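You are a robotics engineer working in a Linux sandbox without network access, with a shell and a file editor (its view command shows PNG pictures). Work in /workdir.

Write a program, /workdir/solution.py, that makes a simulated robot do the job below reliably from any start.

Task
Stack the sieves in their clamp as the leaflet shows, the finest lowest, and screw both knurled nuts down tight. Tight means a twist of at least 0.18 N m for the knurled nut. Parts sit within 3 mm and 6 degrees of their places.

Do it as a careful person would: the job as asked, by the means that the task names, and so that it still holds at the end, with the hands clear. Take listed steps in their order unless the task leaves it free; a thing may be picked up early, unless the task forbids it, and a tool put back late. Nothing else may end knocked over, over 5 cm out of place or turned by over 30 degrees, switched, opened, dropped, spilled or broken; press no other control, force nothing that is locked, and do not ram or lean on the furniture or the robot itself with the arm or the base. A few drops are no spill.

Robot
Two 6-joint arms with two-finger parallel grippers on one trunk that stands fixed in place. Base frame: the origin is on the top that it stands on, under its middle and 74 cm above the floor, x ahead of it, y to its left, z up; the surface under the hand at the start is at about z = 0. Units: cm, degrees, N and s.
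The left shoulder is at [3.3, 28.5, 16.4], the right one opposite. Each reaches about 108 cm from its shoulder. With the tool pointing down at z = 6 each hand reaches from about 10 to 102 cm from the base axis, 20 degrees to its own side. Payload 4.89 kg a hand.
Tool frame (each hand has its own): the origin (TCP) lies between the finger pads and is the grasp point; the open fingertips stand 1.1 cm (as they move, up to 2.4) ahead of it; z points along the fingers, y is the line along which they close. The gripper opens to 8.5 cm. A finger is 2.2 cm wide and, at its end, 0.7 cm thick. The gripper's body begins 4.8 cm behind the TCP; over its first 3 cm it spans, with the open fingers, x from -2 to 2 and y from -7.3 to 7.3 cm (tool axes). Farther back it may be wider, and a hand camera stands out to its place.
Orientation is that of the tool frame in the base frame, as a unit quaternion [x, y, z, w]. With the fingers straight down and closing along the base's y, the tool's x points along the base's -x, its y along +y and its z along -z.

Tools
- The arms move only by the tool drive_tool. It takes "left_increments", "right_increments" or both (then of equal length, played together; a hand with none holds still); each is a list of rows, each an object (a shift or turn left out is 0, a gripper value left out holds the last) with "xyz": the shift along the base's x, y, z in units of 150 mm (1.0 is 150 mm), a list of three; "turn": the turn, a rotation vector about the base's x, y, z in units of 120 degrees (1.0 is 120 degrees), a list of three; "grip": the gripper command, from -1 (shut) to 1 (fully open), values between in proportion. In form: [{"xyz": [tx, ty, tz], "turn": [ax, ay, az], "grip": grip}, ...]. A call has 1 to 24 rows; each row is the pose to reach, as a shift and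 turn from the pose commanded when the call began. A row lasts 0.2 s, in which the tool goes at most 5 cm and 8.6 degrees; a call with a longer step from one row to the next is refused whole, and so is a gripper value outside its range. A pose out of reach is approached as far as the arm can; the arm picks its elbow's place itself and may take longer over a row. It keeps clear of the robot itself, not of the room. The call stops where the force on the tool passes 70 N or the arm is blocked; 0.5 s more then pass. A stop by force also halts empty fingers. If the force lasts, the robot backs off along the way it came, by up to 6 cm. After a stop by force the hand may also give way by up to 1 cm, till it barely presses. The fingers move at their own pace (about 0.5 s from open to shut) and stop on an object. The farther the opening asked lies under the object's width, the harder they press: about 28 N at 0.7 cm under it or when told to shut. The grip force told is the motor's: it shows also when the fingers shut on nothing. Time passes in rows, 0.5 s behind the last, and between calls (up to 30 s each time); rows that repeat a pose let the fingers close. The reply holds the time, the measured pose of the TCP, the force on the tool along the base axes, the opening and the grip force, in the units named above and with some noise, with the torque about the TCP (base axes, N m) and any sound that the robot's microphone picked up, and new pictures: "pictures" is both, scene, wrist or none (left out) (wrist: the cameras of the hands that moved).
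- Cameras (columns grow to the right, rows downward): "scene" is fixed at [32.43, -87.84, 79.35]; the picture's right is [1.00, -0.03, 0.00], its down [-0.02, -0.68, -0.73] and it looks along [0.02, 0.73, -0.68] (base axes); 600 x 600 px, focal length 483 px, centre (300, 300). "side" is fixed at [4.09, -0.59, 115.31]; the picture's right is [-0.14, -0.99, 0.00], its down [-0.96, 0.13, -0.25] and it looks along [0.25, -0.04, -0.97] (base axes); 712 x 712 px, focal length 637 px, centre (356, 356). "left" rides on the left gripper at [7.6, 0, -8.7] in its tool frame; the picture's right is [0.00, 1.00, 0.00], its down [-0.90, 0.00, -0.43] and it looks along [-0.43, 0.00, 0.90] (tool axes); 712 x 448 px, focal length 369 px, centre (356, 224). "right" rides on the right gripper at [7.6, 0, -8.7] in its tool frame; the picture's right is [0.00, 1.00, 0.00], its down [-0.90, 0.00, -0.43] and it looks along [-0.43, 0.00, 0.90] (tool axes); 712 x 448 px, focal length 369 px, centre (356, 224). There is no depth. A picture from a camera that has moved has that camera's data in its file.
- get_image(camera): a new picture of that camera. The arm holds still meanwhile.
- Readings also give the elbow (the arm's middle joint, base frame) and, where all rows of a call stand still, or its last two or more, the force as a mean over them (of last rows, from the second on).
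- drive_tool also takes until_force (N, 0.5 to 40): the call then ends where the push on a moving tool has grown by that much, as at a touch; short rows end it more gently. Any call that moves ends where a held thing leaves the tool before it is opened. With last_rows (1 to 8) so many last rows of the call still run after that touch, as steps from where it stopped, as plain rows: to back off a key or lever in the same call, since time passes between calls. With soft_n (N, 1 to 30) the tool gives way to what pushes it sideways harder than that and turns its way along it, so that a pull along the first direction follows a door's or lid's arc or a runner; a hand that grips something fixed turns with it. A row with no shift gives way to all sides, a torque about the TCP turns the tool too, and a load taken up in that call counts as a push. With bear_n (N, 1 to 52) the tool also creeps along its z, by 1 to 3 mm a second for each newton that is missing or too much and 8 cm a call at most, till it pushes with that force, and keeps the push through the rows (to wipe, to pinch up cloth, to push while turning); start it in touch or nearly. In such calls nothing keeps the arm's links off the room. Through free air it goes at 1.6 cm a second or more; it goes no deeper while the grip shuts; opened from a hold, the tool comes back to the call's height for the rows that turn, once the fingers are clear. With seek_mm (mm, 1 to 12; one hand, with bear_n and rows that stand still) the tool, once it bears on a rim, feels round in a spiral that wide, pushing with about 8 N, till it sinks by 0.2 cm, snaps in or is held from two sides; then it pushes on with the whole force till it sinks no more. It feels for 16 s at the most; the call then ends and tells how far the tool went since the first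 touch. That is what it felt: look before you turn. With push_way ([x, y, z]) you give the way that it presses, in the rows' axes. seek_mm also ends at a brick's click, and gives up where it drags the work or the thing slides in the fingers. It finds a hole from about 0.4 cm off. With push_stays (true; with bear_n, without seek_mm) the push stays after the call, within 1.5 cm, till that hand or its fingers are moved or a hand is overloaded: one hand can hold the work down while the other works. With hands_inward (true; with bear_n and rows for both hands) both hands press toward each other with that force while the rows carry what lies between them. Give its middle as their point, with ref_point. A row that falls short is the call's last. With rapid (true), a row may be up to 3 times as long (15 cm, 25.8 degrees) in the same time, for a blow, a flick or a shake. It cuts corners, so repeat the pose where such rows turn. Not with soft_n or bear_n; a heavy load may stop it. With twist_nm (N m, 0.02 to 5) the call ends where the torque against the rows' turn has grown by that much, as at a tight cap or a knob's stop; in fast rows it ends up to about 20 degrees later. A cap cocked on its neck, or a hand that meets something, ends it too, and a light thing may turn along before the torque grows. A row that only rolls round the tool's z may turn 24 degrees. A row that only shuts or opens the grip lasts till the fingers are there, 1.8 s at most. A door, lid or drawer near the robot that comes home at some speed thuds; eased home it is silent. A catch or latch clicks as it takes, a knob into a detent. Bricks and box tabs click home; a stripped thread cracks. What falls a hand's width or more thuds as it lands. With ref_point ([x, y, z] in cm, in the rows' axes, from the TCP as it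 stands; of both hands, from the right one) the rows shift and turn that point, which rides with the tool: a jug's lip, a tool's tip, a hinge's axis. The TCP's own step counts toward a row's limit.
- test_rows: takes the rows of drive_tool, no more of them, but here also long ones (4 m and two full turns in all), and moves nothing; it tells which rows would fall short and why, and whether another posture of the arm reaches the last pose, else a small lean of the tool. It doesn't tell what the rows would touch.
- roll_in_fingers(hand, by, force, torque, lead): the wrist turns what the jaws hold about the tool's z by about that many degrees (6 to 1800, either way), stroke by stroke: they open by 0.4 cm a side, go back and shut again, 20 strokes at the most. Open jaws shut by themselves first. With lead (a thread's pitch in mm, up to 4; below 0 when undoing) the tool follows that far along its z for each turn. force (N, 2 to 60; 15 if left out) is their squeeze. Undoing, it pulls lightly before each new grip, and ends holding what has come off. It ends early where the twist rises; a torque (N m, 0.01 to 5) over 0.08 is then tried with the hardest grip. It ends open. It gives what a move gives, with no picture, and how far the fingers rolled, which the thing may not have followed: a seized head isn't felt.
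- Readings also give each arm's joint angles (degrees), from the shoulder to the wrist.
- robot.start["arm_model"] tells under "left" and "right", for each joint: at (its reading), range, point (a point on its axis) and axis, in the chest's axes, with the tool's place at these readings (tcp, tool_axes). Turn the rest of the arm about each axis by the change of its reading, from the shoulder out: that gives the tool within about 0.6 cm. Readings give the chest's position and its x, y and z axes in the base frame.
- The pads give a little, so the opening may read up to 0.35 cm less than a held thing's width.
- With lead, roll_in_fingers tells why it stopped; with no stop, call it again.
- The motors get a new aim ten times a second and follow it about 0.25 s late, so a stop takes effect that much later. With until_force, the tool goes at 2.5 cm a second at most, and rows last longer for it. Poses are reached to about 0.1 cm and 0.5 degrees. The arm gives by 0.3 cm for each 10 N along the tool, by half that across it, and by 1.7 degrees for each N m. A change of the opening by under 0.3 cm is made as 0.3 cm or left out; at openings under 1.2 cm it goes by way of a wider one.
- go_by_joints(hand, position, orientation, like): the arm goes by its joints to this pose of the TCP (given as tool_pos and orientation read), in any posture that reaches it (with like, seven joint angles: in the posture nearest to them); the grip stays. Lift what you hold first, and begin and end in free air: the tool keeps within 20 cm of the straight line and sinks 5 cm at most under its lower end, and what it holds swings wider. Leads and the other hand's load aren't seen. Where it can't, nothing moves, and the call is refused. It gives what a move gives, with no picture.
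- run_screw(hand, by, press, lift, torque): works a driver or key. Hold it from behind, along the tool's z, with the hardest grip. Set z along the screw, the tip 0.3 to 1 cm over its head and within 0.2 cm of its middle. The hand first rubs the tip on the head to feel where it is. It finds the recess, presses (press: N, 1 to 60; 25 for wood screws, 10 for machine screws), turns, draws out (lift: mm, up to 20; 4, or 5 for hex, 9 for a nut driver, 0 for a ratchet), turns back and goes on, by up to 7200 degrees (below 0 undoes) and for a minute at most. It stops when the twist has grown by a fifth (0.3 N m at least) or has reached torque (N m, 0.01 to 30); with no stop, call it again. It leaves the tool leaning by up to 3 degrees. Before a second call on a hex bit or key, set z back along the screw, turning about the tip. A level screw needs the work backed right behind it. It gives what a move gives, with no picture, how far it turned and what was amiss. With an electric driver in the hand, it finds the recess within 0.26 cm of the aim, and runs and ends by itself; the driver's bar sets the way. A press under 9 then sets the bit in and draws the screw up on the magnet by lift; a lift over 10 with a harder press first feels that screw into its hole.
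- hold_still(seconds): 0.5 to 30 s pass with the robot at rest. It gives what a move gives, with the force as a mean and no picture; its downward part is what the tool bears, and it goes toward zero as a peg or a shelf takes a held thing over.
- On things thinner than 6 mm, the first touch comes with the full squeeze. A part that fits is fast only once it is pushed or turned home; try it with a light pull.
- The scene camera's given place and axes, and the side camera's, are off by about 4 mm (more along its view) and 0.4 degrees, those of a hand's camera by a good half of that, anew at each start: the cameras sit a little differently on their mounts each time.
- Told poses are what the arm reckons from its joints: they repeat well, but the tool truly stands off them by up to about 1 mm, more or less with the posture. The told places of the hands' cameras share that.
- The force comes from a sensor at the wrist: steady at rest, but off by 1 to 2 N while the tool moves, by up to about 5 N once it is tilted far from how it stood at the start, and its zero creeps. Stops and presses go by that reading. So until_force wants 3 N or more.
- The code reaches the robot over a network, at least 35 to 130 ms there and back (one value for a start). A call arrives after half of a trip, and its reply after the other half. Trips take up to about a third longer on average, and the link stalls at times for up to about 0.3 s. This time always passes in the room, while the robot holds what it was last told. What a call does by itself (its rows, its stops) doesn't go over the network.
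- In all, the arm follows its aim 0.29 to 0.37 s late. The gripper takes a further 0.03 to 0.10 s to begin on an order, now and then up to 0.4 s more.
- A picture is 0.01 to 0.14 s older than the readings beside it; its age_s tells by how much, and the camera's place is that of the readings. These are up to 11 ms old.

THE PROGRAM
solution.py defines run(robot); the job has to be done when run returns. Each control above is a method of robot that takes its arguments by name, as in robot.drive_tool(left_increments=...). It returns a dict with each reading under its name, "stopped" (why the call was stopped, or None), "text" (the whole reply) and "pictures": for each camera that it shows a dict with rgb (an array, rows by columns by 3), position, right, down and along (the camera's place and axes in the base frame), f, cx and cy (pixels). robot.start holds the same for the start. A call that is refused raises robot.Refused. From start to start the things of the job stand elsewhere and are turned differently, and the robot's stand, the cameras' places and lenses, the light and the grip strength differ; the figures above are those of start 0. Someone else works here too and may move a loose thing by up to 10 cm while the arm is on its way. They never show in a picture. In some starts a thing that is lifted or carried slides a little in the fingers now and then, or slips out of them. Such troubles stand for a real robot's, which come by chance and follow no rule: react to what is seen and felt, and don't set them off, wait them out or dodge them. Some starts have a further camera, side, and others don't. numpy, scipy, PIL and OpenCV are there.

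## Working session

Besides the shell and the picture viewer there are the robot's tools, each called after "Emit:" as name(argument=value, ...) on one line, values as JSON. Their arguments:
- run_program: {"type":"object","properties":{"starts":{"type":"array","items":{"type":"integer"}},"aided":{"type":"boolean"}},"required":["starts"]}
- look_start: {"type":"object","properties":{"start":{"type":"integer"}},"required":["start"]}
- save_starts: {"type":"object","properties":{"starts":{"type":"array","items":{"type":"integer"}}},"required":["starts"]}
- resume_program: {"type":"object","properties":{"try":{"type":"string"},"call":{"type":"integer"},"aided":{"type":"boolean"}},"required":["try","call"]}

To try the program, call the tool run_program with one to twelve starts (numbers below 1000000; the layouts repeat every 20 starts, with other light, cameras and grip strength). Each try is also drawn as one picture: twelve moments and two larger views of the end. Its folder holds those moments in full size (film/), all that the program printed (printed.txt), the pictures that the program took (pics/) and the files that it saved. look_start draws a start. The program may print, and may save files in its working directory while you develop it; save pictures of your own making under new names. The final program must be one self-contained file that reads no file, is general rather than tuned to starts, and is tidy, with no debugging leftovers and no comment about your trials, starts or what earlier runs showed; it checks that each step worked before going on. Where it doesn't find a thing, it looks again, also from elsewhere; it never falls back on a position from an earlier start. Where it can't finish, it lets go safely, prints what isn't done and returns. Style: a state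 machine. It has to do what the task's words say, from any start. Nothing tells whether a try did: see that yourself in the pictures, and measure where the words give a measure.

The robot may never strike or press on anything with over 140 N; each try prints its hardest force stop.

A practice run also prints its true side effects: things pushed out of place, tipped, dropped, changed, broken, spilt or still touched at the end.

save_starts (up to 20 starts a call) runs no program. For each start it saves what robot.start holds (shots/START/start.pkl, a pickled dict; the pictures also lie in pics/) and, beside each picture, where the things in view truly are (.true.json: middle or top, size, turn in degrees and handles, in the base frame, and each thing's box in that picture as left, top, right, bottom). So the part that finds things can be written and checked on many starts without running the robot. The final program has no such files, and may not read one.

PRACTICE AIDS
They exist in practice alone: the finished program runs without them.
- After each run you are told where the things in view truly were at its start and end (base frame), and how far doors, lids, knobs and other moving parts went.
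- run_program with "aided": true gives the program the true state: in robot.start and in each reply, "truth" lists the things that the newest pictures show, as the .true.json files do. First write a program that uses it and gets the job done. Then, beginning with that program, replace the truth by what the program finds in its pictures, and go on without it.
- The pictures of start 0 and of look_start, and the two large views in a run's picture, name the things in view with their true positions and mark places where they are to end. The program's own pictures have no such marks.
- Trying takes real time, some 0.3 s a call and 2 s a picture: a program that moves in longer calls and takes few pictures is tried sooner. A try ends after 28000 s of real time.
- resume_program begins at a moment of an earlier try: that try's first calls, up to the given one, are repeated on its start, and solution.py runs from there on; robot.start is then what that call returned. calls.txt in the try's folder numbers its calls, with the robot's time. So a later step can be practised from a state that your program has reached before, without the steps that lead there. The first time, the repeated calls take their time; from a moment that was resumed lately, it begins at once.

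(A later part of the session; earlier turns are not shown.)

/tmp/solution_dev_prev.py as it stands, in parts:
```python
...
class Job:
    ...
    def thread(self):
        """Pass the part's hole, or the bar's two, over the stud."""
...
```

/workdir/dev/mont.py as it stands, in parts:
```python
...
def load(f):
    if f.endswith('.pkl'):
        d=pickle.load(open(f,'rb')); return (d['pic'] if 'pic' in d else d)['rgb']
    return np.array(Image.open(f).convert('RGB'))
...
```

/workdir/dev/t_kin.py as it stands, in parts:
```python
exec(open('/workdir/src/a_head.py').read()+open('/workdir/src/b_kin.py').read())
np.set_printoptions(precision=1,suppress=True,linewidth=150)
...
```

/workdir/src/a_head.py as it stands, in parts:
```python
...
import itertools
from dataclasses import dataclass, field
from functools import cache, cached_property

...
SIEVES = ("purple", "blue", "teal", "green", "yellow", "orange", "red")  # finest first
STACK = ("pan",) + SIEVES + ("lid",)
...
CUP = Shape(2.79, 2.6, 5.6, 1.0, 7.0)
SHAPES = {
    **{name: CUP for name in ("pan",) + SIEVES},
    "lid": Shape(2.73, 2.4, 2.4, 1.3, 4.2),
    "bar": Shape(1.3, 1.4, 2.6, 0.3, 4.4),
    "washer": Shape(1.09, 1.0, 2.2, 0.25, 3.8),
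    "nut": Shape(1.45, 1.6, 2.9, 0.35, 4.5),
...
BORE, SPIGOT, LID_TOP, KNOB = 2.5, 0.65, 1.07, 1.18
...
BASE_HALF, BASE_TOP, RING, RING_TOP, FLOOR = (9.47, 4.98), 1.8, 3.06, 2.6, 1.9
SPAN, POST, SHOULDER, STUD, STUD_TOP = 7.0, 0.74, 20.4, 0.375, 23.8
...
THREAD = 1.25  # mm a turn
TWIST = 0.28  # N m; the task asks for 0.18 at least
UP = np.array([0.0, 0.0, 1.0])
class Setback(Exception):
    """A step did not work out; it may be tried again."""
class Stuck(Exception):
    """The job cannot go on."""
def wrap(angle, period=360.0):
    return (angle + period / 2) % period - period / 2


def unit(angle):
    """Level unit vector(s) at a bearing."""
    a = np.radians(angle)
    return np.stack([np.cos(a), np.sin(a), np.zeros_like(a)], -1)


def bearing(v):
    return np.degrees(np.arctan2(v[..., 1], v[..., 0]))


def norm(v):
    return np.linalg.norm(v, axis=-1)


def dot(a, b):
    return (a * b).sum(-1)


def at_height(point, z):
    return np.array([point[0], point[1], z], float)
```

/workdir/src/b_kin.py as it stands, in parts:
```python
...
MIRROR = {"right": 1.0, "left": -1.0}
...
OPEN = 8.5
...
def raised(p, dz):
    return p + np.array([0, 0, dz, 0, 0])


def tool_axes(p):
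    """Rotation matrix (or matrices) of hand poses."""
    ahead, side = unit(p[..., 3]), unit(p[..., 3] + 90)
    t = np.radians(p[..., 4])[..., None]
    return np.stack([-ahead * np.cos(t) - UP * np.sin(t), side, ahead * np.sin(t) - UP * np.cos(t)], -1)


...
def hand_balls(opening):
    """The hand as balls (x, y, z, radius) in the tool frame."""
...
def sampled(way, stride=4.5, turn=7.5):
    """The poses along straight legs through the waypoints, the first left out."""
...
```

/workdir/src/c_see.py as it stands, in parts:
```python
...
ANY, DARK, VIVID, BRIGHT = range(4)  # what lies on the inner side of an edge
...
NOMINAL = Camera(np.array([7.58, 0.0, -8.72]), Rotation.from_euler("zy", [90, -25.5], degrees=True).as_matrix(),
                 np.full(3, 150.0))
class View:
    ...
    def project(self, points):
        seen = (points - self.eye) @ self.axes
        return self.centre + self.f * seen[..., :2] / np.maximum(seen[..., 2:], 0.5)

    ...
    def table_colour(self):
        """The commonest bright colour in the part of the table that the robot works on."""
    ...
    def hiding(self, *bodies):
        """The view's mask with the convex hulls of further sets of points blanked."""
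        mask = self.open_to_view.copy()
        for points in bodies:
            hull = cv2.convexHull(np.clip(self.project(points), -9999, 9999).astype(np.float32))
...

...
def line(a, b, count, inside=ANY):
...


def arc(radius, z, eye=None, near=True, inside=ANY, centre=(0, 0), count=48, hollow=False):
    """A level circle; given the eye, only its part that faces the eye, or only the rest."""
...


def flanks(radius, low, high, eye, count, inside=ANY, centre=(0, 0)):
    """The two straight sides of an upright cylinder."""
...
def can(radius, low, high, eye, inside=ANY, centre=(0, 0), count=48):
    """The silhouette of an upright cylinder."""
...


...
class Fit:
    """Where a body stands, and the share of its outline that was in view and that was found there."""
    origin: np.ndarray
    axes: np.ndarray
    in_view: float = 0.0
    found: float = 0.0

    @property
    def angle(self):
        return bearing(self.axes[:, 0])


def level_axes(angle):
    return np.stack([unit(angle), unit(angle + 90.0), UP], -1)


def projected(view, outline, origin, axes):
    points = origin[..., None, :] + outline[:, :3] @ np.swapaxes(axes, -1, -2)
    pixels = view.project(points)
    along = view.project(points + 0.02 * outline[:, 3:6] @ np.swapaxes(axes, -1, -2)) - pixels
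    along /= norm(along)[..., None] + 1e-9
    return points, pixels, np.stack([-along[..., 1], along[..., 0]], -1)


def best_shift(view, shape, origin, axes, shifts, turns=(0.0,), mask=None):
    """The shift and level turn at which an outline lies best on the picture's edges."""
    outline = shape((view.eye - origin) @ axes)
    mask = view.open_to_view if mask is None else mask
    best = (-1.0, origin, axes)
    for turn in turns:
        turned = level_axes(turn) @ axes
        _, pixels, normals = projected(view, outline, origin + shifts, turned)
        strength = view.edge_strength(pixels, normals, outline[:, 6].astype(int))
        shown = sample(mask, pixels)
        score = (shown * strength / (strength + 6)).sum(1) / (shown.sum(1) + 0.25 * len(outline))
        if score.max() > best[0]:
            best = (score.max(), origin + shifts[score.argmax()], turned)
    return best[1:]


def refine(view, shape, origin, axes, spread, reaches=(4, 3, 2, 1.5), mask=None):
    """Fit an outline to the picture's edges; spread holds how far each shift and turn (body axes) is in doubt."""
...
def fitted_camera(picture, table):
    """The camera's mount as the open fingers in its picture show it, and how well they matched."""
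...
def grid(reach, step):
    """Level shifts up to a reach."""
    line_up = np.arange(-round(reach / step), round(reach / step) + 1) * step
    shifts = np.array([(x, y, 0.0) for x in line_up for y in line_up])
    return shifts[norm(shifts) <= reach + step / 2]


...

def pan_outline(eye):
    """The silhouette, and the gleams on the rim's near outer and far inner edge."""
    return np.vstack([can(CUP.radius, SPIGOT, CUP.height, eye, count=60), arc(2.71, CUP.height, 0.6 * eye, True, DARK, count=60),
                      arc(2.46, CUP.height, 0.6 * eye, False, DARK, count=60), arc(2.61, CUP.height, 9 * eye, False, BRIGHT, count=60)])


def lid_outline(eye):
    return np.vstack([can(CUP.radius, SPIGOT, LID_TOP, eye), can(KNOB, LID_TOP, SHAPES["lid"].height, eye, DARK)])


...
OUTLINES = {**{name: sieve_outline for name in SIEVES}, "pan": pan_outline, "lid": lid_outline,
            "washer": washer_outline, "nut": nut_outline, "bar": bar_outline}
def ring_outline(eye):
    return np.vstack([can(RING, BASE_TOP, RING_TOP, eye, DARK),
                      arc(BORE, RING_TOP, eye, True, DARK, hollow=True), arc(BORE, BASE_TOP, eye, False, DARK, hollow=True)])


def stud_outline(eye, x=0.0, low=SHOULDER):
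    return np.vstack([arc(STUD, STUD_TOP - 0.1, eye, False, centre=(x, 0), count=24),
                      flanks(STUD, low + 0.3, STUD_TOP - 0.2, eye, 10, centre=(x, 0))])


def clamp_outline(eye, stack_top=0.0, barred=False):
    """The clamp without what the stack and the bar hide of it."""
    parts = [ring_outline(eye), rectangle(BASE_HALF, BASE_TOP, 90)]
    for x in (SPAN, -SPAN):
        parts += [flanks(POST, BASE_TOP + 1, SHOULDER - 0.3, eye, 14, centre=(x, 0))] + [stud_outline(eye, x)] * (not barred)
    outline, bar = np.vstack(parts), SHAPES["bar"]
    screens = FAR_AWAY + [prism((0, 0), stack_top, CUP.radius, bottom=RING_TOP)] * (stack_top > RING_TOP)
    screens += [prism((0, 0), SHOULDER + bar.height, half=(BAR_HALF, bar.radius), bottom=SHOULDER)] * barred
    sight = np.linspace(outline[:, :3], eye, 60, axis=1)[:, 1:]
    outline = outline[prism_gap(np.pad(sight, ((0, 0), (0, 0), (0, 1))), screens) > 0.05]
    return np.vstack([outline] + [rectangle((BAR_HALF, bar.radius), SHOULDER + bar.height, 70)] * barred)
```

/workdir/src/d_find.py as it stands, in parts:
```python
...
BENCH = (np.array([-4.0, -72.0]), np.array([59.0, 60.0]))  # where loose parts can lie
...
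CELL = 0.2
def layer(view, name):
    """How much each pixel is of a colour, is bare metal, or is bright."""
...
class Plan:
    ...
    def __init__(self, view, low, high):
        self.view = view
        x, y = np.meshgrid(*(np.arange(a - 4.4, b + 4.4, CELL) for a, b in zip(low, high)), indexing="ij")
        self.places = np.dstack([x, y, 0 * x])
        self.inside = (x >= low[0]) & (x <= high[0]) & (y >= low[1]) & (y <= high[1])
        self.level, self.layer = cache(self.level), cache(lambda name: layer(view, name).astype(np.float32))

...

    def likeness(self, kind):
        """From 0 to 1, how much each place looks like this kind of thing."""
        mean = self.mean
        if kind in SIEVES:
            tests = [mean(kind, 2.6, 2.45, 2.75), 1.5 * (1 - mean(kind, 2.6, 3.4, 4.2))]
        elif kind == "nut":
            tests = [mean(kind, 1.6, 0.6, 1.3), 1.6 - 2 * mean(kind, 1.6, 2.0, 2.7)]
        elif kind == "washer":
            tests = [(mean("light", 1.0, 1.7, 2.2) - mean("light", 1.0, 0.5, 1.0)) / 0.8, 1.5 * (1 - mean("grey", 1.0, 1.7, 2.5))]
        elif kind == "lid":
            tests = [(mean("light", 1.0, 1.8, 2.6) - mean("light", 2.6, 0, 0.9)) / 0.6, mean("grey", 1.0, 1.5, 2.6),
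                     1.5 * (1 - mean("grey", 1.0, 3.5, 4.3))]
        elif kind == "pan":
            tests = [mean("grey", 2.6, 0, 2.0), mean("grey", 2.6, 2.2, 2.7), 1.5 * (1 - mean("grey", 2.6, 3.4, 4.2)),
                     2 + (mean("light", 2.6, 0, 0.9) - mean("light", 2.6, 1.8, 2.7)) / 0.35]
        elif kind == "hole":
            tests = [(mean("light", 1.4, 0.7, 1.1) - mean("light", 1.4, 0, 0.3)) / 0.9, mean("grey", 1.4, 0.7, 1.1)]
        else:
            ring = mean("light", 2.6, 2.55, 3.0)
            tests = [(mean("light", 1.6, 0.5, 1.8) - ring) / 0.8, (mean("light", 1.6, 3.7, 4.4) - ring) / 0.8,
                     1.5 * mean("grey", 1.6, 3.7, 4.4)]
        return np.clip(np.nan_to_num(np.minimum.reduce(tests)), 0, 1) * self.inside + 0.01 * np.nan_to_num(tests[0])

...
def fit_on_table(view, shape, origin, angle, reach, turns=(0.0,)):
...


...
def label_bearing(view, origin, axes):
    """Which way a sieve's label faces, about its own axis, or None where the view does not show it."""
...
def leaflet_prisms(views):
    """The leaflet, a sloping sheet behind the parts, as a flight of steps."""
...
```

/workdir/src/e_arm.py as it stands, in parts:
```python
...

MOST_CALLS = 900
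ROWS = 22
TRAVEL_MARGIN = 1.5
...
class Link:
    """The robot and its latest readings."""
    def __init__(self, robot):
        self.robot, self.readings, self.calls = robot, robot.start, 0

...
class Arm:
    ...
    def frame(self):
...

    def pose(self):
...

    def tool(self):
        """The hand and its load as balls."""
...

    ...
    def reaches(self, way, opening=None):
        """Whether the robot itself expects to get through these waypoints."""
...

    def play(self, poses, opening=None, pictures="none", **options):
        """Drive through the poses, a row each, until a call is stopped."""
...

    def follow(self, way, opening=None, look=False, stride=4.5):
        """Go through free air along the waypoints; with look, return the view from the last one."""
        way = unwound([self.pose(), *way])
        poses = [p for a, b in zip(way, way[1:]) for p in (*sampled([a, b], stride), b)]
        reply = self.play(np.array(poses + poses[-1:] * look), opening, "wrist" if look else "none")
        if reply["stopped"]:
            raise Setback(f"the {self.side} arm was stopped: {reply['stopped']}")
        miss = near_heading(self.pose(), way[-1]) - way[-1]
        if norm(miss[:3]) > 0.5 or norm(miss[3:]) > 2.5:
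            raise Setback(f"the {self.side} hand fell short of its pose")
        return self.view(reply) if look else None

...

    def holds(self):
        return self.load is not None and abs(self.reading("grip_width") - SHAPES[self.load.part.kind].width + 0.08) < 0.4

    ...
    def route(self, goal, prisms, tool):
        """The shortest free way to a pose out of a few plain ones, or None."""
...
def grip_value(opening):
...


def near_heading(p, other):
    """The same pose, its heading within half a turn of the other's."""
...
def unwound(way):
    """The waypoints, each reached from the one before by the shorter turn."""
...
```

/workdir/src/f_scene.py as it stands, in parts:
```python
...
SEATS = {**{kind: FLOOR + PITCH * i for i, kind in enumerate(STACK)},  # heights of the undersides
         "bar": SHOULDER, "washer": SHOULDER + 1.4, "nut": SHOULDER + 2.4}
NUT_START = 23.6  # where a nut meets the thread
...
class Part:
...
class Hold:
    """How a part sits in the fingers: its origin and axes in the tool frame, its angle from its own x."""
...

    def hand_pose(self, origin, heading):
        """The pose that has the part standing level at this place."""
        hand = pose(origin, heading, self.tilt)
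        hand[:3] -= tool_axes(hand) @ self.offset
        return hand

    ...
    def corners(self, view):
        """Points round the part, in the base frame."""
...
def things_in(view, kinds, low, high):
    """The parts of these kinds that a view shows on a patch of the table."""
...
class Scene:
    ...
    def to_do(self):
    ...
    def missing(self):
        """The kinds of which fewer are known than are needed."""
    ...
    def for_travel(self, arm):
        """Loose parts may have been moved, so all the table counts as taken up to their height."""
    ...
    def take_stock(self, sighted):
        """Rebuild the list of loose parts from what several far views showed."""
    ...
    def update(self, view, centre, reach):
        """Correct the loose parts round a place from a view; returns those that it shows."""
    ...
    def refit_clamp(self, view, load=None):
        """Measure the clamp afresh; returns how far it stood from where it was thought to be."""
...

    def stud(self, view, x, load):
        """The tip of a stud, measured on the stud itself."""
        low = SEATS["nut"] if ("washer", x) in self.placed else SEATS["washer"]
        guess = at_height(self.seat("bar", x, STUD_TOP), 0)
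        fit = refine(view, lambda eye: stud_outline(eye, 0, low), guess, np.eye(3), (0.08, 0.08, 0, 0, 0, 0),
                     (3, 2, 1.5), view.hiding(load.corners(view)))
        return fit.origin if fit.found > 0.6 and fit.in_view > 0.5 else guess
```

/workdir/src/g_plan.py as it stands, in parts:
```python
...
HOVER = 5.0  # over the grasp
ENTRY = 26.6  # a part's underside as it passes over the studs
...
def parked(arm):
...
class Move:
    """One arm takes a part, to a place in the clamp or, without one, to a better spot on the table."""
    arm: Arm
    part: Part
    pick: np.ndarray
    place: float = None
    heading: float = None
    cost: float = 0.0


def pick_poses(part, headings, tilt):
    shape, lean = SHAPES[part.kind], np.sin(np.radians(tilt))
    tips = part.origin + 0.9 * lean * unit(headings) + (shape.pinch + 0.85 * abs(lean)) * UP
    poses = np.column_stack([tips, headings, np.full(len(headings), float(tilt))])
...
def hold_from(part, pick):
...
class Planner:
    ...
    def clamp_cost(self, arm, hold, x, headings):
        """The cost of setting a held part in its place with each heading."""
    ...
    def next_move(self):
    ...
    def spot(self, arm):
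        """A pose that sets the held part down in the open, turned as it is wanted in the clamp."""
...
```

View /workdir/pics/m.png

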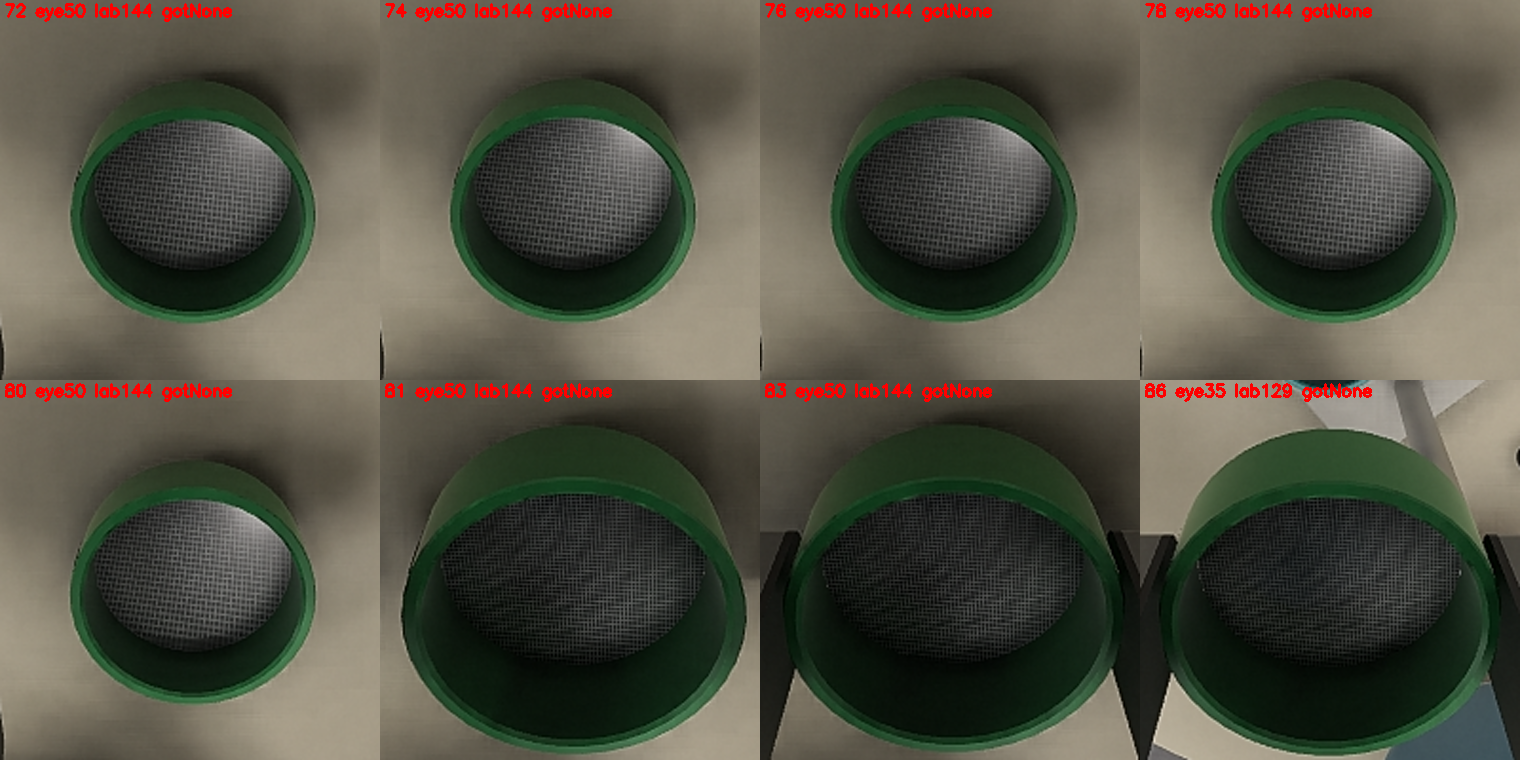

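```bash
cd /workdir; cp -r src src_v1; python - <<'EOF'
import re
def sub(path, old, new):
    s=open(path).read(); assert s.count(old)==1,(path,old[:60],s.count(old)); open(path,'w').write(s.replace(old,new))
def between(path, a, b, new):
    s=open(path).read(); i=s.index(a); j=s.index(b,i) if b else len(s); open(path,'w').write(s[:i]+new+s[j:])

# ---- seeing
P='src/c_see.py'
sub(P,'''    for turn in turns:
        turned = level_axes(turn) @ axes
        _, pixels, normals = projected(view, outline, origin + shifts, turned)
''','''    for turn, batch in itertools.product(turns, np.array_split(shifts, len(shifts) // 300 + 1)):
        turned = level_axes(turn) @ axes
        _, pixels, normals = projected(view, outline, origin + batch, turned)
''')
sub(P,"origin + shifts[score.argmax()], turned)","origin + batch[score.argmax()], turned)")
sub(P,'''    """Level shifts up to a reach."""
    line_up = np.arange(-round(reach / step), round(reach / step) + 1) * step
    shifts = np.array([(x, y, 0.0) for x in line_up for y in line_up])
    return shifts[norm(shifts) <= reach + step / 2]
''','''    """Level shifts up to a reach, the shortest first."""
    line_up = np.arange(-round(reach / step), round(reach / step) + 1) * step
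    shifts = np.array([(x, y, 0.0) for x in line_up for y in line_up])
    return shifts[np.argsort(norm(shifts), kind="stable")][:(norm(shifts) <= reach + step / 2).sum()]
''')
between(P,"def pan_outline","def lid_outline",'''def rim_outline(eye):
    """What shows of a sieve in the stack."""
    return np.vstack([arc(CUP.radius, CUP.height, eye, False, VIVID, count=72),
                      flanks(CUP.radius, SPIGOT + 0.2, CUP.height - 0.2, eye, 8, VIVID),
                      arc(BORE, CUP.height, 9 * eye, True, VIVID, count=96, hollow=True)])


def pan_outline(eye):
    """Only the rim, as the wall mirrors the table; from afar the rim is one bright line."""
    return np.vstack([arc(CUP.radius, CUP.height, count=60),
                      arc(BORE, CUP.height, inside=DARK if norm(eye) > 28 else ANY, count=60)])


''')
sub(P,"can(RING, BASE_TOP, RING_TOP, eye, DARK),","can(RING, BASE_TOP, RING_TOP, eye, DARK, count=72),")
between(P,"def stud_outline","def clamp_outline",'''def stud_outline(eye, x):
    return np.vstack([arc(STUD, STUD_TOP - 0.1, eye, False, centre=(x, 0), count=24),
                      flanks(STUD, SHOULDER + 0.3, STUD_TOP - 0.2, eye, 10, centre=(x, 0))])


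def tip_outline(eye):
    """The end face of a stud, darker than the thread under it."""
    return np.vstack([arc(STUD + 0.015, 0, eye, True, DARK, count=28), arc(STUD + 0.015, 0, eye, False, count=20)])


''')
sub(P,'''    @property
    def angle(self):
        return bearing(self.axes[:, 0])
''','''    @property
    def angle(self):
        return bearing(self.axes[:, 0])

    @property
    def lean(self):
        return np.degrees(np.arccos(min(self.axes[2, 2], 1.0)))
''')
sub(P,'''def projected(view''','''def leaned(axes, about_x, about_y):
    return axes @ Rotation.from_rotvec([about_x, about_y, 0], degrees=True).as_matrix()


def projected(view''')

# ---- finding
P='src/d_find.py'
between(P,"        self.level, self.layer = cache","    def likeness",'''        self.levels, self.layers = {}, {}

    def mean(self, name, z, inner, outer):
        if name not in self.layers:
            self.layers[name] = layer(self.view, name).astype(np.float32)
        if z not in self.levels:
            self.levels[z] = self.view.project(self.places + z * UP).astype(np.float32)
        shown = cv2.remap(self.view.open_to_view, self.levels[z], None, cv2.INTER_NEAREST)
        values = cv2.remap(self.layers[name], self.levels[z], None, cv2.INTER_LINEAR) * shown
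        steps = np.arange(-round(outer / CELL), round(outer / CELL) + 1) * CELL
        radius = np.hypot(steps, steps[:, None])
        ring = ((radius >= inner) & (radius <= outer)).astype(np.float32)
        total, share = (cv2.filter2D(image, -1, ring / ring.sum()) for image in (values, shown))
        return np.where(share > 0.5, total / np.maximum(share, 0.5), np.nan)

''')
sub('src/a_head.py',"from functools import cache, cached_property","from functools import cached_property")

# ---- arm
P='src/e_arm.py'
sub(P,"MOST_CALLS = 900\n","")
between(P,"        self.robot, self.readings, self.calls","        try:",'''        self.robot, self.readings = robot, robot.start

    def call(self, name, **arguments):
''')
between(P,"    def follow(","    def holds(",'''    def follow(self, way, opening=None, look=False):
        """Go through free air along the waypoints; with look, return the view from the last one."""
        for waypoints in (way, way[-1:]):
            way = unwound([self.pose(), *waypoints])
            poses = [p for a, b in zip(way, way[1:]) for p in (*sampled([a, b]), b)]
            reply = self.play(np.array(poses + poses[-1:] * look), opening, "wrist" if look else "none")
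            if reply["stopped"]:
                raise Setback(f"the {self.side} arm was stopped: {reply['stopped']}")
            miss = near_heading(self.pose(), way[-1]) - way[-1]
            if norm(miss[:3]) < 0.5 and norm(miss[3:]) < 2.5:
                return self.view(reply) if look else None
        raise Setback(f"the {self.side} hand fell short of its pose")

    def rise(self, z, **options):
        here = self.pose()
        return self.follow([raised(here, max(z - here[2], 0))], **options)

    def feel(self, way, stride, force=4.0):
        """Creep along the waypoints till the hand touches something; returns whether it did."""
        return bool(self.play(sampled(unwound([self.pose(), *way]), stride, 3.0), until_force=force)["stopped"])

    def stay(self, look, **row):
        reply = self.link.call("drive_tool", **{f"{self.side}_increments": [row] * 2}, pictures="wrist" if look else "none")
        return self.view(reply) if look else None

    def look(self):
        return self.stay(True, xyz=[0, 0, 0])

    def grip(self, opening, look=False):
        return self.stay(look, grip=grip_value(opening))

    def let_go(self):
        self.grip(SHAPES[self.load.part.kind].opening)
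        self.load = None

''')

# ---- scene
P='src/f_scene.py'
sub(P,'''    def hand_pose(self, origin, heading):''','''    def frame(self, tcp, tool):
        return tcp + tool @ self.offset, tool @ self.axes

    def measure(self, view):
        """Fit the part again: it has stayed, slid down, or shifted and turned between the pads."""
        outline, (origin, axes) = OUTLINES[self.part.kind], self.frame(view.tcp, view.tool)
        fit = refine(view, outline, origin, axes, (0.03, 0.03, 0, 0, 0, 0), (2, 1.5))
        lower = best_shift(view, outline, origin, axes, np.arange(-1.0, 0.6, 0.04)[:, None] * UP)
        rivals = [refine(view, outline, *lower, (0.03, 0.03, 0.3, 0, 0, 0), (2, 1.5))]
        if self.part.kind == "bar":
            rivals += [refine(view, outline, origin, leaned(axes, 0, pitch), (0.03, 0.03, 0.03, 0, 3, 0)) for pitch in (-3, 3)]
        for rival in sorted(rivals, key=lambda rival: rival.found):
            changed = norm(rival.origin - origin) > 0.15 or norm(rival.axes[:, 0] - axes[:, 0]) > np.radians(1.8)
            if changed and rival.found > fit.found + 0.05:
                fit = rival
        if fit.found < self.found - 0.25:
            shifts = grid(1.2, 0.1) @ axes.T[[0, 2, 1]]
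            starts = [best_shift(view, outline, origin, leaned(axes, 0, pitch), shifts) for pitch in (0, -8, 8, -16, 16)]
            rival = max((refine(view, outline, *start, (0.2, 0.05, 0.5, 0, 3, 0)) for start in starts), key=lambda f: f.found)
            if rival.found > fit.found + 0.15:
                fit = rival
        self.offset, self.axes = (fit.origin - view.tcp) @ view.tool, view.tool.T @ fit.axes

    def hand_pose(self, origin, heading):''')
between(P,"    def stud(self",None,'''    def rim(self, view, load):
        """The middle of the rim that the held part is to sit in."""
        below = self.placed[-1][0] if self.placed else None
        outline = ring_outline if below is None else pan_outline if below == "pan" else rim_outline
        guess = self.seat("pan", 0, SEATS.get(below, 0.0))
        fit = fit_near(view, outline, guess, 0.4, 0.05, (2, 1.5), view.hiding(load.corners(view)))
        return fit.origin if fit.found > 0.5 and fit.in_view > 0.15 else guess

    def stud_tip(self, view, x, load):
        fit = fit_near(view, tip_outline, self.seat("bar", x, STUD_TOP), 0.3, 0.03, (1.5, 1, 1), view.hiding(load.corners(view)))
        return fit.origin if fit.found > 0.35 and fit.in_view > 0.6 else None

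    def part_at_seat(self, view, kind, x):
        """A part in its place, or else caught somewhere above it; None where the view shows neither."""
        outline, seat, axes = OUTLINES[kind], self.seat(kind, x), level_axes(self.clamp.angle)
        fit = refine(view, outline, *best_shift(view, outline, seat, axes, grid(0.45, 0.075)), (0.3, 0.3, 0.3, 3, 3, 1))
        if fit.found > 0.5 and self.is_home(fit, kind, x):
            return fit
        perch = SPIGOT if kind in STACK else STUD_TOP - SEATS[kind]
        leans = [(0, 0), (0, 6), (0, -6)] + [(10, 0), (-10, 0), (0, 12), (0, -12)] * (kind != "bar")
        fits = [refine(view, outline, *best_shift(view, outline, seat + share * perch * UP, leaned(axes, *lean), grid(1.8, 0.15)),
                       (0.3, 0.3, 0.5, 4, 4, 2)) for share in (0.3, 0.7, 1.0) for lean in leans]
        return max((f for f in fits if f.found > 0.6 and f.origin[2] > seat[2] - 0.45), key=lambda f: f.found, default=None)

    def is_home(self, fit, kind, x):
        miss = fit.origin - self.seat(kind, x)
        return norm(miss[:2]) < 0.35 and abs(miss[2]) < 0.45 and fit.lean < 5


def fit_near(view, outline, guess, reach, step, reaches, mask):
    """Fit a round outline whose height is known."""
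    start = best_shift(view, outline, guess, np.eye(3), grid(reach, step), mask=mask)
    return refine(view, outline, *start, (0.2, 0.2, 0, 0, 0, 0), reaches, mask)
''')
sub('src/g_plan.py','''    cost: float = 0.0


def pick_poses''','''    cost: float = 0.0
    taken: bool = False  # the part is off the table and not yet known to be in its place
    fitted: bool = False  # the hand has felt it go home


def pick_poses''')
EOF
cat > src/h_job.py <<'EOF'
# ---------------------------------------------------------------- the job

MOST_STATES, MOST_SURVEYS = 120, 4  # for one step
OVERVIEW = (("right", 38, -40), ("left", 38, 26), ("left", 40, 4), ("right", 40, -18))
FURTHER_VIEWS = (("right", 30, -18), ("right", 32, -56), ("right", 47, -36), ("left", 30, 14), ("left", 34, 48), ("left", 47, 20))
CLEAR = 30.4  # the hand's height when it is free of the clamp


class Job:
    """A state machine: each state is a method that returns the next one."""

    def __init__(self, robot):
        self.link = Link(robot)
        self.arms = {side: Arm(self.link, side) for side in MIRROR}
        self.arms["left"].other, self.arms["right"].other = self.arms["right"], self.arms["left"]
        self.scene = Scene()
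        self.planner = Planner(self.scene, list(self.arms.values()))
        self.move = None
        self.states = self.surveys = 0

    def run(self):
        state = self.wake
        while state:
            self.states += 1
            try:
                if self.states == MOST_STATES:
                    raise Stuck("one step takes too many tries")
                state = state()
            except Setback as why:
                print(f"setback: {why}")
                state = self.recover
            except Stuck as why:
                print(f"stopped: {why}; not done: {', '.join(self.scene.to_do()) or 'parking the arms'}")
                state = self.give_up

    # moving about

    def free_way(self, arm, goal, opening=None, onward=()):
        way = arm.route(goal, self.scene.for_travel(arm), arm.tool() if opening is None else hand_balls(opening))
        return way if way and arm.reaches([*way, *onward], opening) else None

    def travel(self, arm, goal, opening=None, look=False, onward=()):
        """Go to a pose, provided that the hand can also go onward from it."""
        way = self.free_way(arm, goal, opening, onward)
        if way is None:
            self.planner.ruled_out.append((arm, [goal, *onward][-1]))
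            raise Setback(f"the {arm.side} arm has no free way")
        return arm.follow(way, opening, look)

    def park(self, arm):
        if norm(arm.pose()[:3] - parked(arm)[:3]) > 2:
            self.travel(arm, parked(arm), None if arm.load else OPEN)

    def overview(self, side, x, y):
        """A view straight down from high up; an arm's first one also shows how its camera sits."""
        arm = self.arms[side]
        if norm(arm.other.pose()[:2] - (x, y)) < 32:
            self.park(arm.other)
        view = self.travel(arm, pose((x, y, 37), 0, -25), OPEN, look=True)
        if arm.camera is NOMINAL:
            picture = self.link.readings["pictures"][side]
            camera, matched = fitted_camera(picture, view.table_colour())
            if matched < 0.6:
                raise Setback(f"the {side} camera does not show its fingers")
            arm.camera = camera
        return arm.view(self.link.readings)

    # states: finding the parts

    def wake(self):
        for arm in self.arms.values():
            arm.rise(37, opening=OPEN)
        return self.survey

    def survey(self):
        """Look the table over, from further places too while something is missing."""
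        scene = self.scene
        self.surveys += 1
        if self.surveys > MOST_SURVEYS:
            raise Stuck(f"the {scene.to_do()[0] if scene.clamp else 'clamp'} is not standing anywhere in view")
        kinds = list(dict.fromkeys(scene.to_do())) + ["clamp"] * (not scene.placed)
        views = [self.overview(*place) for place in OVERVIEW]
        scene.leaflet = leaflet_prisms(views)
        sighted = []
        while views:
            sighted += things_in(views.pop(), kinds, *BENCH)
        scene.take_stock(sighted)
        for place in FURTHER_VIEWS:
            if scene.clamp is None or scene.missing():
                sighted += things_in(self.overview(*place), kinds, *BENCH)
                scene.take_stock(sighted)
        return self.approach

    def search(self):
        """Look round the place where the part was, from higher up."""
        arm, part = self.move.arm, self.move.part
        for height in (17, 30):
            if part in self.scene.update(arm.rise(height, look=True), part.origin, 16):
                return self.approach
        self.scene.mirages.append(part.origin)
        return self.survey

    def approach(self):
        """Hover over the next part till a fresh look agrees with the plan."""
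        scene = self.scene
        if not scene.to_do():
            return self.finish
        if scene.clamp is None or scene.to_do()[0] not in [part.kind for part in scene.loose]:
            return self.survey
        move = self.move = self.planner.next_move()
        self.park(move.arm.other)
        view = self.travel(move.arm, raised(move.pick, HOVER), SHAPES[move.part.kind].opening, True, [move.pick])
        if move.part not in scene.update(view, move.part.origin, 12):
            return self.search
        self.move = self.planner.next_move()
        change = near_heading(self.move.pick, move.pick) - move.pick
        return self.grasp if self.move.arm is move.arm and norm(change[:3]) < 0.6 and norm(change[3:]) < 11 else self.approach

    # states: taking a part

    def grasp(self):
        arm, part, pick = self.move.arm, self.move.part, self.move.pick
        shape, outline = SHAPES[part.kind], OUTLINES[part.kind]
        touched = arm.feel([raised(pick, HOVER - 0.5), pick], 0.5, 5.0)
        fit = fit_on_table(arm.look(), outline, part.origin, pick[3], 0.45)
        if touched or fit.found < 0.45 or norm(fit.origin - part.origin) > 0.35:
            arm.rise(pick[2] + HOVER)
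            return self.approach
        pick = pick + [*(fit.origin - part.origin), 0, 0]
        part.origin = fit.origin
        arm.follow([pick])
        view = arm.grip(shape.width - 1.0, look=True)
        fit = refine(view, outline, part.origin, level_axes(pick[3]), (0.2, 0.2, 0, 0, 0, 0), (3, 2, 1.5))
        hold = arm.load = Hold(part, (fit.origin - view.tcp) @ view.tool, view.tool.T @ fit.axes,
                               None if part.angle is None else part.angle - pick[3], fit.found)
        if not arm.holds():
            raise Setback(f"the fingers missed the {part.kind}")
        self.scene.loose.remove(part)
        self.move.taken = True
        if part.kind in SIEVES:
            label = label_bearing(view, fit.origin, fit.axes)
            hold.angle = hold.angle if label is None else label
        arm.rise(pick[2] + HOVER)
        unread = part.kind in SIEVES and hold.angle is None and part.set_aside < 2
        return self.set_aside if self.move.place is None or unread else self.carry

    def check_hold(self, view):
        arm = self.move.arm
        if not arm.holds():
            raise Setback(f"the {self.move.part.kind} slipped out of the fingers")
        arm.load.measure(view)

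    def set_aside(self):
        """Stand the held part on a free spot, from where it can be taken squarely."""
        arm, part = self.move.arm, self.move.part
        hold, goal = arm.load, self.planner.spot(arm)
        origin = goal[:3] + tool_axes(goal) @ hold.offset
        self.check_hold(self.travel(arm, raised(goal, HOVER), look=True, onward=[goal]))
        goal = hold.hand_pose(origin, goal[3])
        arm.follow([raised(goal, HOVER), raised(goal, 3.2)])
        arm.feel([raised(goal, -0.4)], 0.2)
        arm.let_go()
        part.set_aside += 1
        self.back_on_table(origin, None if hold.angle is None else hold.angle + goal[3])
        arm.rise(goal[2] + HOVER)
        return self.approach

    def back_on_table(self, point, angle):
        part, self.move.taken = self.move.part, False
        part.origin, part.angle, part.blank = at_height(point, 0), angle, []
        self.scene.loose.append(part)

    # states: fitting a part

    def over_seat(self, z):
        move = self.move
        return move.arm.load.hand_pose(self.scene.seat(move.part.kind, move.place, z), move.heading)

    def settle_heading(self):
        """A sieve's label is to face the front, and the bar to lie along the clamp."""
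        move, hold = self.move, self.move.arm.load
        if move.part.kind in SIEVES and hold.angle is not None:
            move.heading = self.scene.front() - hold.angle
        elif move.part.kind == "bar":
            move.heading += wrap(self.scene.clamp.angle - move.heading, 180)

    def carry(self):
        """Bring the part over the clamp and measure both; the bar waits to one side, to leave the studs in view."""
        move, arm, kind = self.move, self.move.arm, self.move.part.kind
        self.settle_heading()
        goal = self.over_seat(ENTRY)
        goal[:3] += 4.0 * unit(goal[3] + 90) * (kind == "bar")
        view = self.travel(arm, goal, look=True, onward=[self.over_seat(SEATS[kind])])
        self.check_hold(view)
        if self.scene.refit_clamp(view, arm.load) > 0.7:
            return self.carry
        self.settle_heading()
        cost = self.planner.clamp_cost(arm, arm.load, move.place, [move.heading])
        if not np.isfinite(cost[0]) or abs(arm.load.tilt) > (2.5 if kind == "nut" else 12):
            return self.set_aside
        return self.stack if kind in STACK else self.fit_bar if kind == "bar" else self.fit_on_stud

    def sink(self, aim, end, stride, force=4.0):
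        """Lower the part by feel to a height at the most; returns that of the highest point of its underside."""
        arm, kind = self.move.arm, self.move.part.kind
        centre, heading = aim
        arm.feel([arm.load.hand_pose(at_height(centre, end), heading)], stride, force)
        self.check_hold(arm.look())
        origin, axes = arm.load.frame(*arm.frame())
        return origin[2] + abs(axes[2, 0]) * (SPAN if kind == "bar" else SHAPES[kind].radius)

    def find_way_in(self, aims, start, end, inside, stride):
        """Try one aim after another till the part sinks under a height; failing that, take the best if it is close."""
        arm = self.move.arm

        def probe(aim):
            over = arm.load.hand_pose(at_height(aim[0], start), aim[1])
            arm.follow([raised(arm.pose(), max(over[2] - arm.pose()[2], 0)), over])
            return self.sink(aim, end, stride)

        heights = []
        for aim in aims:
            heights.append(probe(aim))
            if heights[-1] < inside:
                return aim, heights[-1]
        aim = aims[np.argmin(heights)]
        height = probe(aim)
        if height > inside + 0.15:
            raise Setback(f"the {self.move.part.kind} does not go in")
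        return aim, height

    def stack(self):
        """Go down between the posts and seat the part in the rim under it."""
        move, seat = self.move, SEATS[self.move.part.kind]
        view = move.arm.follow([self.over_seat(ENTRY), self.over_seat(seat + 2.0)], look=True)
        self.check_hold(view)
        centre = self.scene.rim(view, move.arm.load)
        aims = [(centre + shift, move.heading) for shift in grid(0.36, 0.18)]
        _, height = self.find_way_in(aims, seat + 1.3, seat - 0.7, seat + 0.25, 0.15)
        if height < seat - 0.5:
            raise Setback(f"nothing bears the {move.part.kind}")
        return self.release

    def stud_tip(self, x, offsets):
        """Measure a stud's tip with the held part at these offsets from it, ahead and aside."""
        arm, heading = self.move.arm, self.move.heading
        guess, tips = self.scene.seat("bar", x, STUD_TOP), []
        for offset in offsets:
            way = self.free_way(arm, arm.load.hand_pose(guess + level_axes(heading) @ [*offset, 4.0], heading))
            if way:
                view = arm.follow(way, look=True)
                self.check_hold(view)
                tips.append(self.scene.stud_tip(view, x, arm.load))
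        return np.mean([tip for tip in tips if tip is not None] or [guess], 0)

    def fit_bar(self):
        """Pass both holes over the studs; the aims shift each end sideways, and the bar lengthwise."""
        heading = self.move.heading
        behind = -SPAN * np.sign(dot(self.scene.clamp.axes[:, 0], unit(heading)))
        front, back = (self.stud_tip(x, ((5.5, 3.7), (5.5, -3.7))) for x in (-behind, behind))
        heading = self.move.heading = bearing(front - back)
        shifts = sorted(itertools.product((0, 0.1, -0.1), repeat=3), key=norm)
        aims = [((front + back) / 2 + level_axes(heading) @ [along, (a + b) / 2, 0], heading + np.degrees((a - b) / (2 * SPAN)))
                for along, a, b in shifts]
        self.move.arm.follow([self.over_seat(ENTRY)])
        return self.slide_down(self.find_way_in(aims, STUD_TOP + 0.6, STUD_TOP - 0.55, STUD_TOP - 0.35, 0.06)[0])

    def fit_on_stud(self):
        """Pass a washer over its stud, or set a nut on the start of the thread."""
        move = self.move
        tip = self.stud_tip(move.place, ((0, 0),))
        aims = [(tip + shift, move.heading) for shift in grid(0.2, 0.1)]
        if move.part.kind == "nut":
            self.find_way_in(aims, STUD_TOP + 0.6, NUT_START - 0.4, NUT_START + 0.1, 0.08)
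            return self.screw
        return self.slide_down(self.find_way_in(aims, STUD_TOP + 0.6, STUD_TOP - 0.7, STUD_TOP - 0.45, 0.08)[0])

    def slide_down(self, aim):
        seat = SEATS[self.move.part.kind]
        for force in (4.0, 5.5, 7.0):
            if self.sink(aim, seat - 0.5, 0.18, force) < seat + 0.3:
                return self.release
        self.move.arm.let_go()
        return self.inspect

    def screw(self):
        """Run the nut down, watching that it sinks, till the twist rises to what is asked."""
        arm, height = self.move.arm, NUT_START + 0.3
        arm.load = None
        while True:
            reply = self.link.call("roll_in_fingers", hand=arm.side, by=1800, lead=THREAD, torque=TWIST)
            before, height = height, nut_height(arm.look())
            if "twist" in (reply["stopped"] or "") and height < SEATS["nut"] + 0.25:
                self.move.fitted = True
                return self.inspect
            if height > before - 0.1 and before < NUT_START + 0.3:
                raise Setback("the nut does not run down")

    def release(self):
        self.move.arm.let_go()
        self.move.fitted = True
        return self.inspect

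    def inspect(self):
        """See, with the hand just above it, whether the part sits in its place."""
        move, scene, kind = self.move, self.scene, self.move.part.kind
        seat = scene.seat(kind, move.place)
        hand = pick_poses(Part(kind, seat), move.arm.pose()[3:4], 0)[0]
        fit = scene.part_at_seat(move.arm.rise(hand[2] + 3.5, look=True), kind, move.place)
        if fit is not None and not (scene.is_home(fit, kind, move.place) and (move.fitted or kind != "nut")):
            move.part.origin, move.fitted = fit.origin, False
            return self.regrasp
        move.taken = False
        if fit is not None or move.fitted:
            scene.placed.append((kind, move.place))
            self.states = self.surveys = 0
        move.arm.rise(CLEAR)
        return self.approach

    # states: putting things right

    def recover(self):
        """Back out of whatever went wrong and take the step up again."""
        move, clamp = self.move, self.scene.clamp
        if move is None:
            return self.wake
        arm, kind = move.arm, move.part.kind
        if arm.load and not arm.holds():
            arm.let_go()
        here = arm.pose()
        arm.rise(CLEAR if norm((here[:3] - clamp.origin)[:2]) < SPAN + 2 else 9)
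        if arm.load:
            return self.set_aside
        if move.taken and move.place is not None and norm((here[:3] - self.scene.seat(kind, move.place))[:2]) < 5:
            return self.revisit
        if move.taken:
            self.back_on_table(here, here[3] if kind == "bar" else None)
        return self.approach

    def revisit(self):
        """Bring the empty hand back over the place where the part left it."""
        move, kind = self.move, self.move.part.kind
        hand = pick_poses(Part(kind, self.scene.seat(kind, move.place)), np.array([move.heading]), 0)[0]
        self.travel(move.arm, at_level(hand, CLEAR), SHAPES[kind].opening)
        move.arm.feel([raised(hand, 3.5)], 0.5, 5.0)
        return self.inspect

    def regrasp(self):
        """Take up a part that lies amiss; a nut that resists a light pull is on the thread and is screwed on."""
        move, arm, part = self.move, self.move.arm, self.move.part
        pick = pick_poses(part, np.array([move.heading]), 0)[0]
        arm.follow([raised(arm.pose(), max(pick[2] + 2.5 - arm.pose()[2], 0)), raised(pick, 2.5)])
        arm.feel([pick], 0.25)
        view = arm.grip(SHAPES[part.kind].width - 1.0, look=True)
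        part.angle = pick[3] if part.kind == "bar" else None
        arm.load = hold_from(part, arm.pose())
        arm.load.offset[1], arm.load.found = 0.0, 1.0
        self.check_hold(view)
        if arm.feel([raised(arm.pose(), 1.0)], 0.1, 5.0) and part.kind == "nut":
            return self.screw
        arm.rise(CLEAR)
        return self.set_aside

    # states: the end

    def finish(self):
        for arm in self.arms.values():
            self.park(arm)
        print("done: the sieves are stacked and both nuts are tight")

    def give_up(self):
        """Put down what is held and take the hands out of the way, as far as that works."""
        steps = [self.set_aside] * bool(self.move and self.move.arm.holds())
        for step in steps + [partial(self.park, arm) for arm in self.arms.values()]:
            with suppress(Setback):
                step()


def nut_height(view):
    """The height of the underside of the nut between the open fingers."""
    start = best_shift(view, nut_outline, at_height(view.tcp, NUT_START), np.eye(3), np.arange(-1.1, 0.4, 0.03)[:, None] * UP)
    return refine(view, nut_outline, *start, (0.03, 0.03, 0.3, 0, 0, 0), (2, 1.5)).origin[2]


def run(robot):
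    Job(robot).run()
EOF
python - <<'EOF'
def sub(path, old, new):
    s=open(path).read(); assert s.count(old)==1,(path,old[:60],s.count(old)); open(path,'w').write(s.replace(old,new))
sub('/workdir/src/a_head.py',"from dataclasses import dataclass, field\nfrom functools import cached_property","from contextlib import suppress\nfrom dataclasses import dataclass, field\nfrom functools import cached_property, partial")
sub('/workdir/src/h_job.py',"at_level(hand, CLEAR)","raised(hand, CLEAR - hand[2])")
EOF
```

```text
(no output)
```

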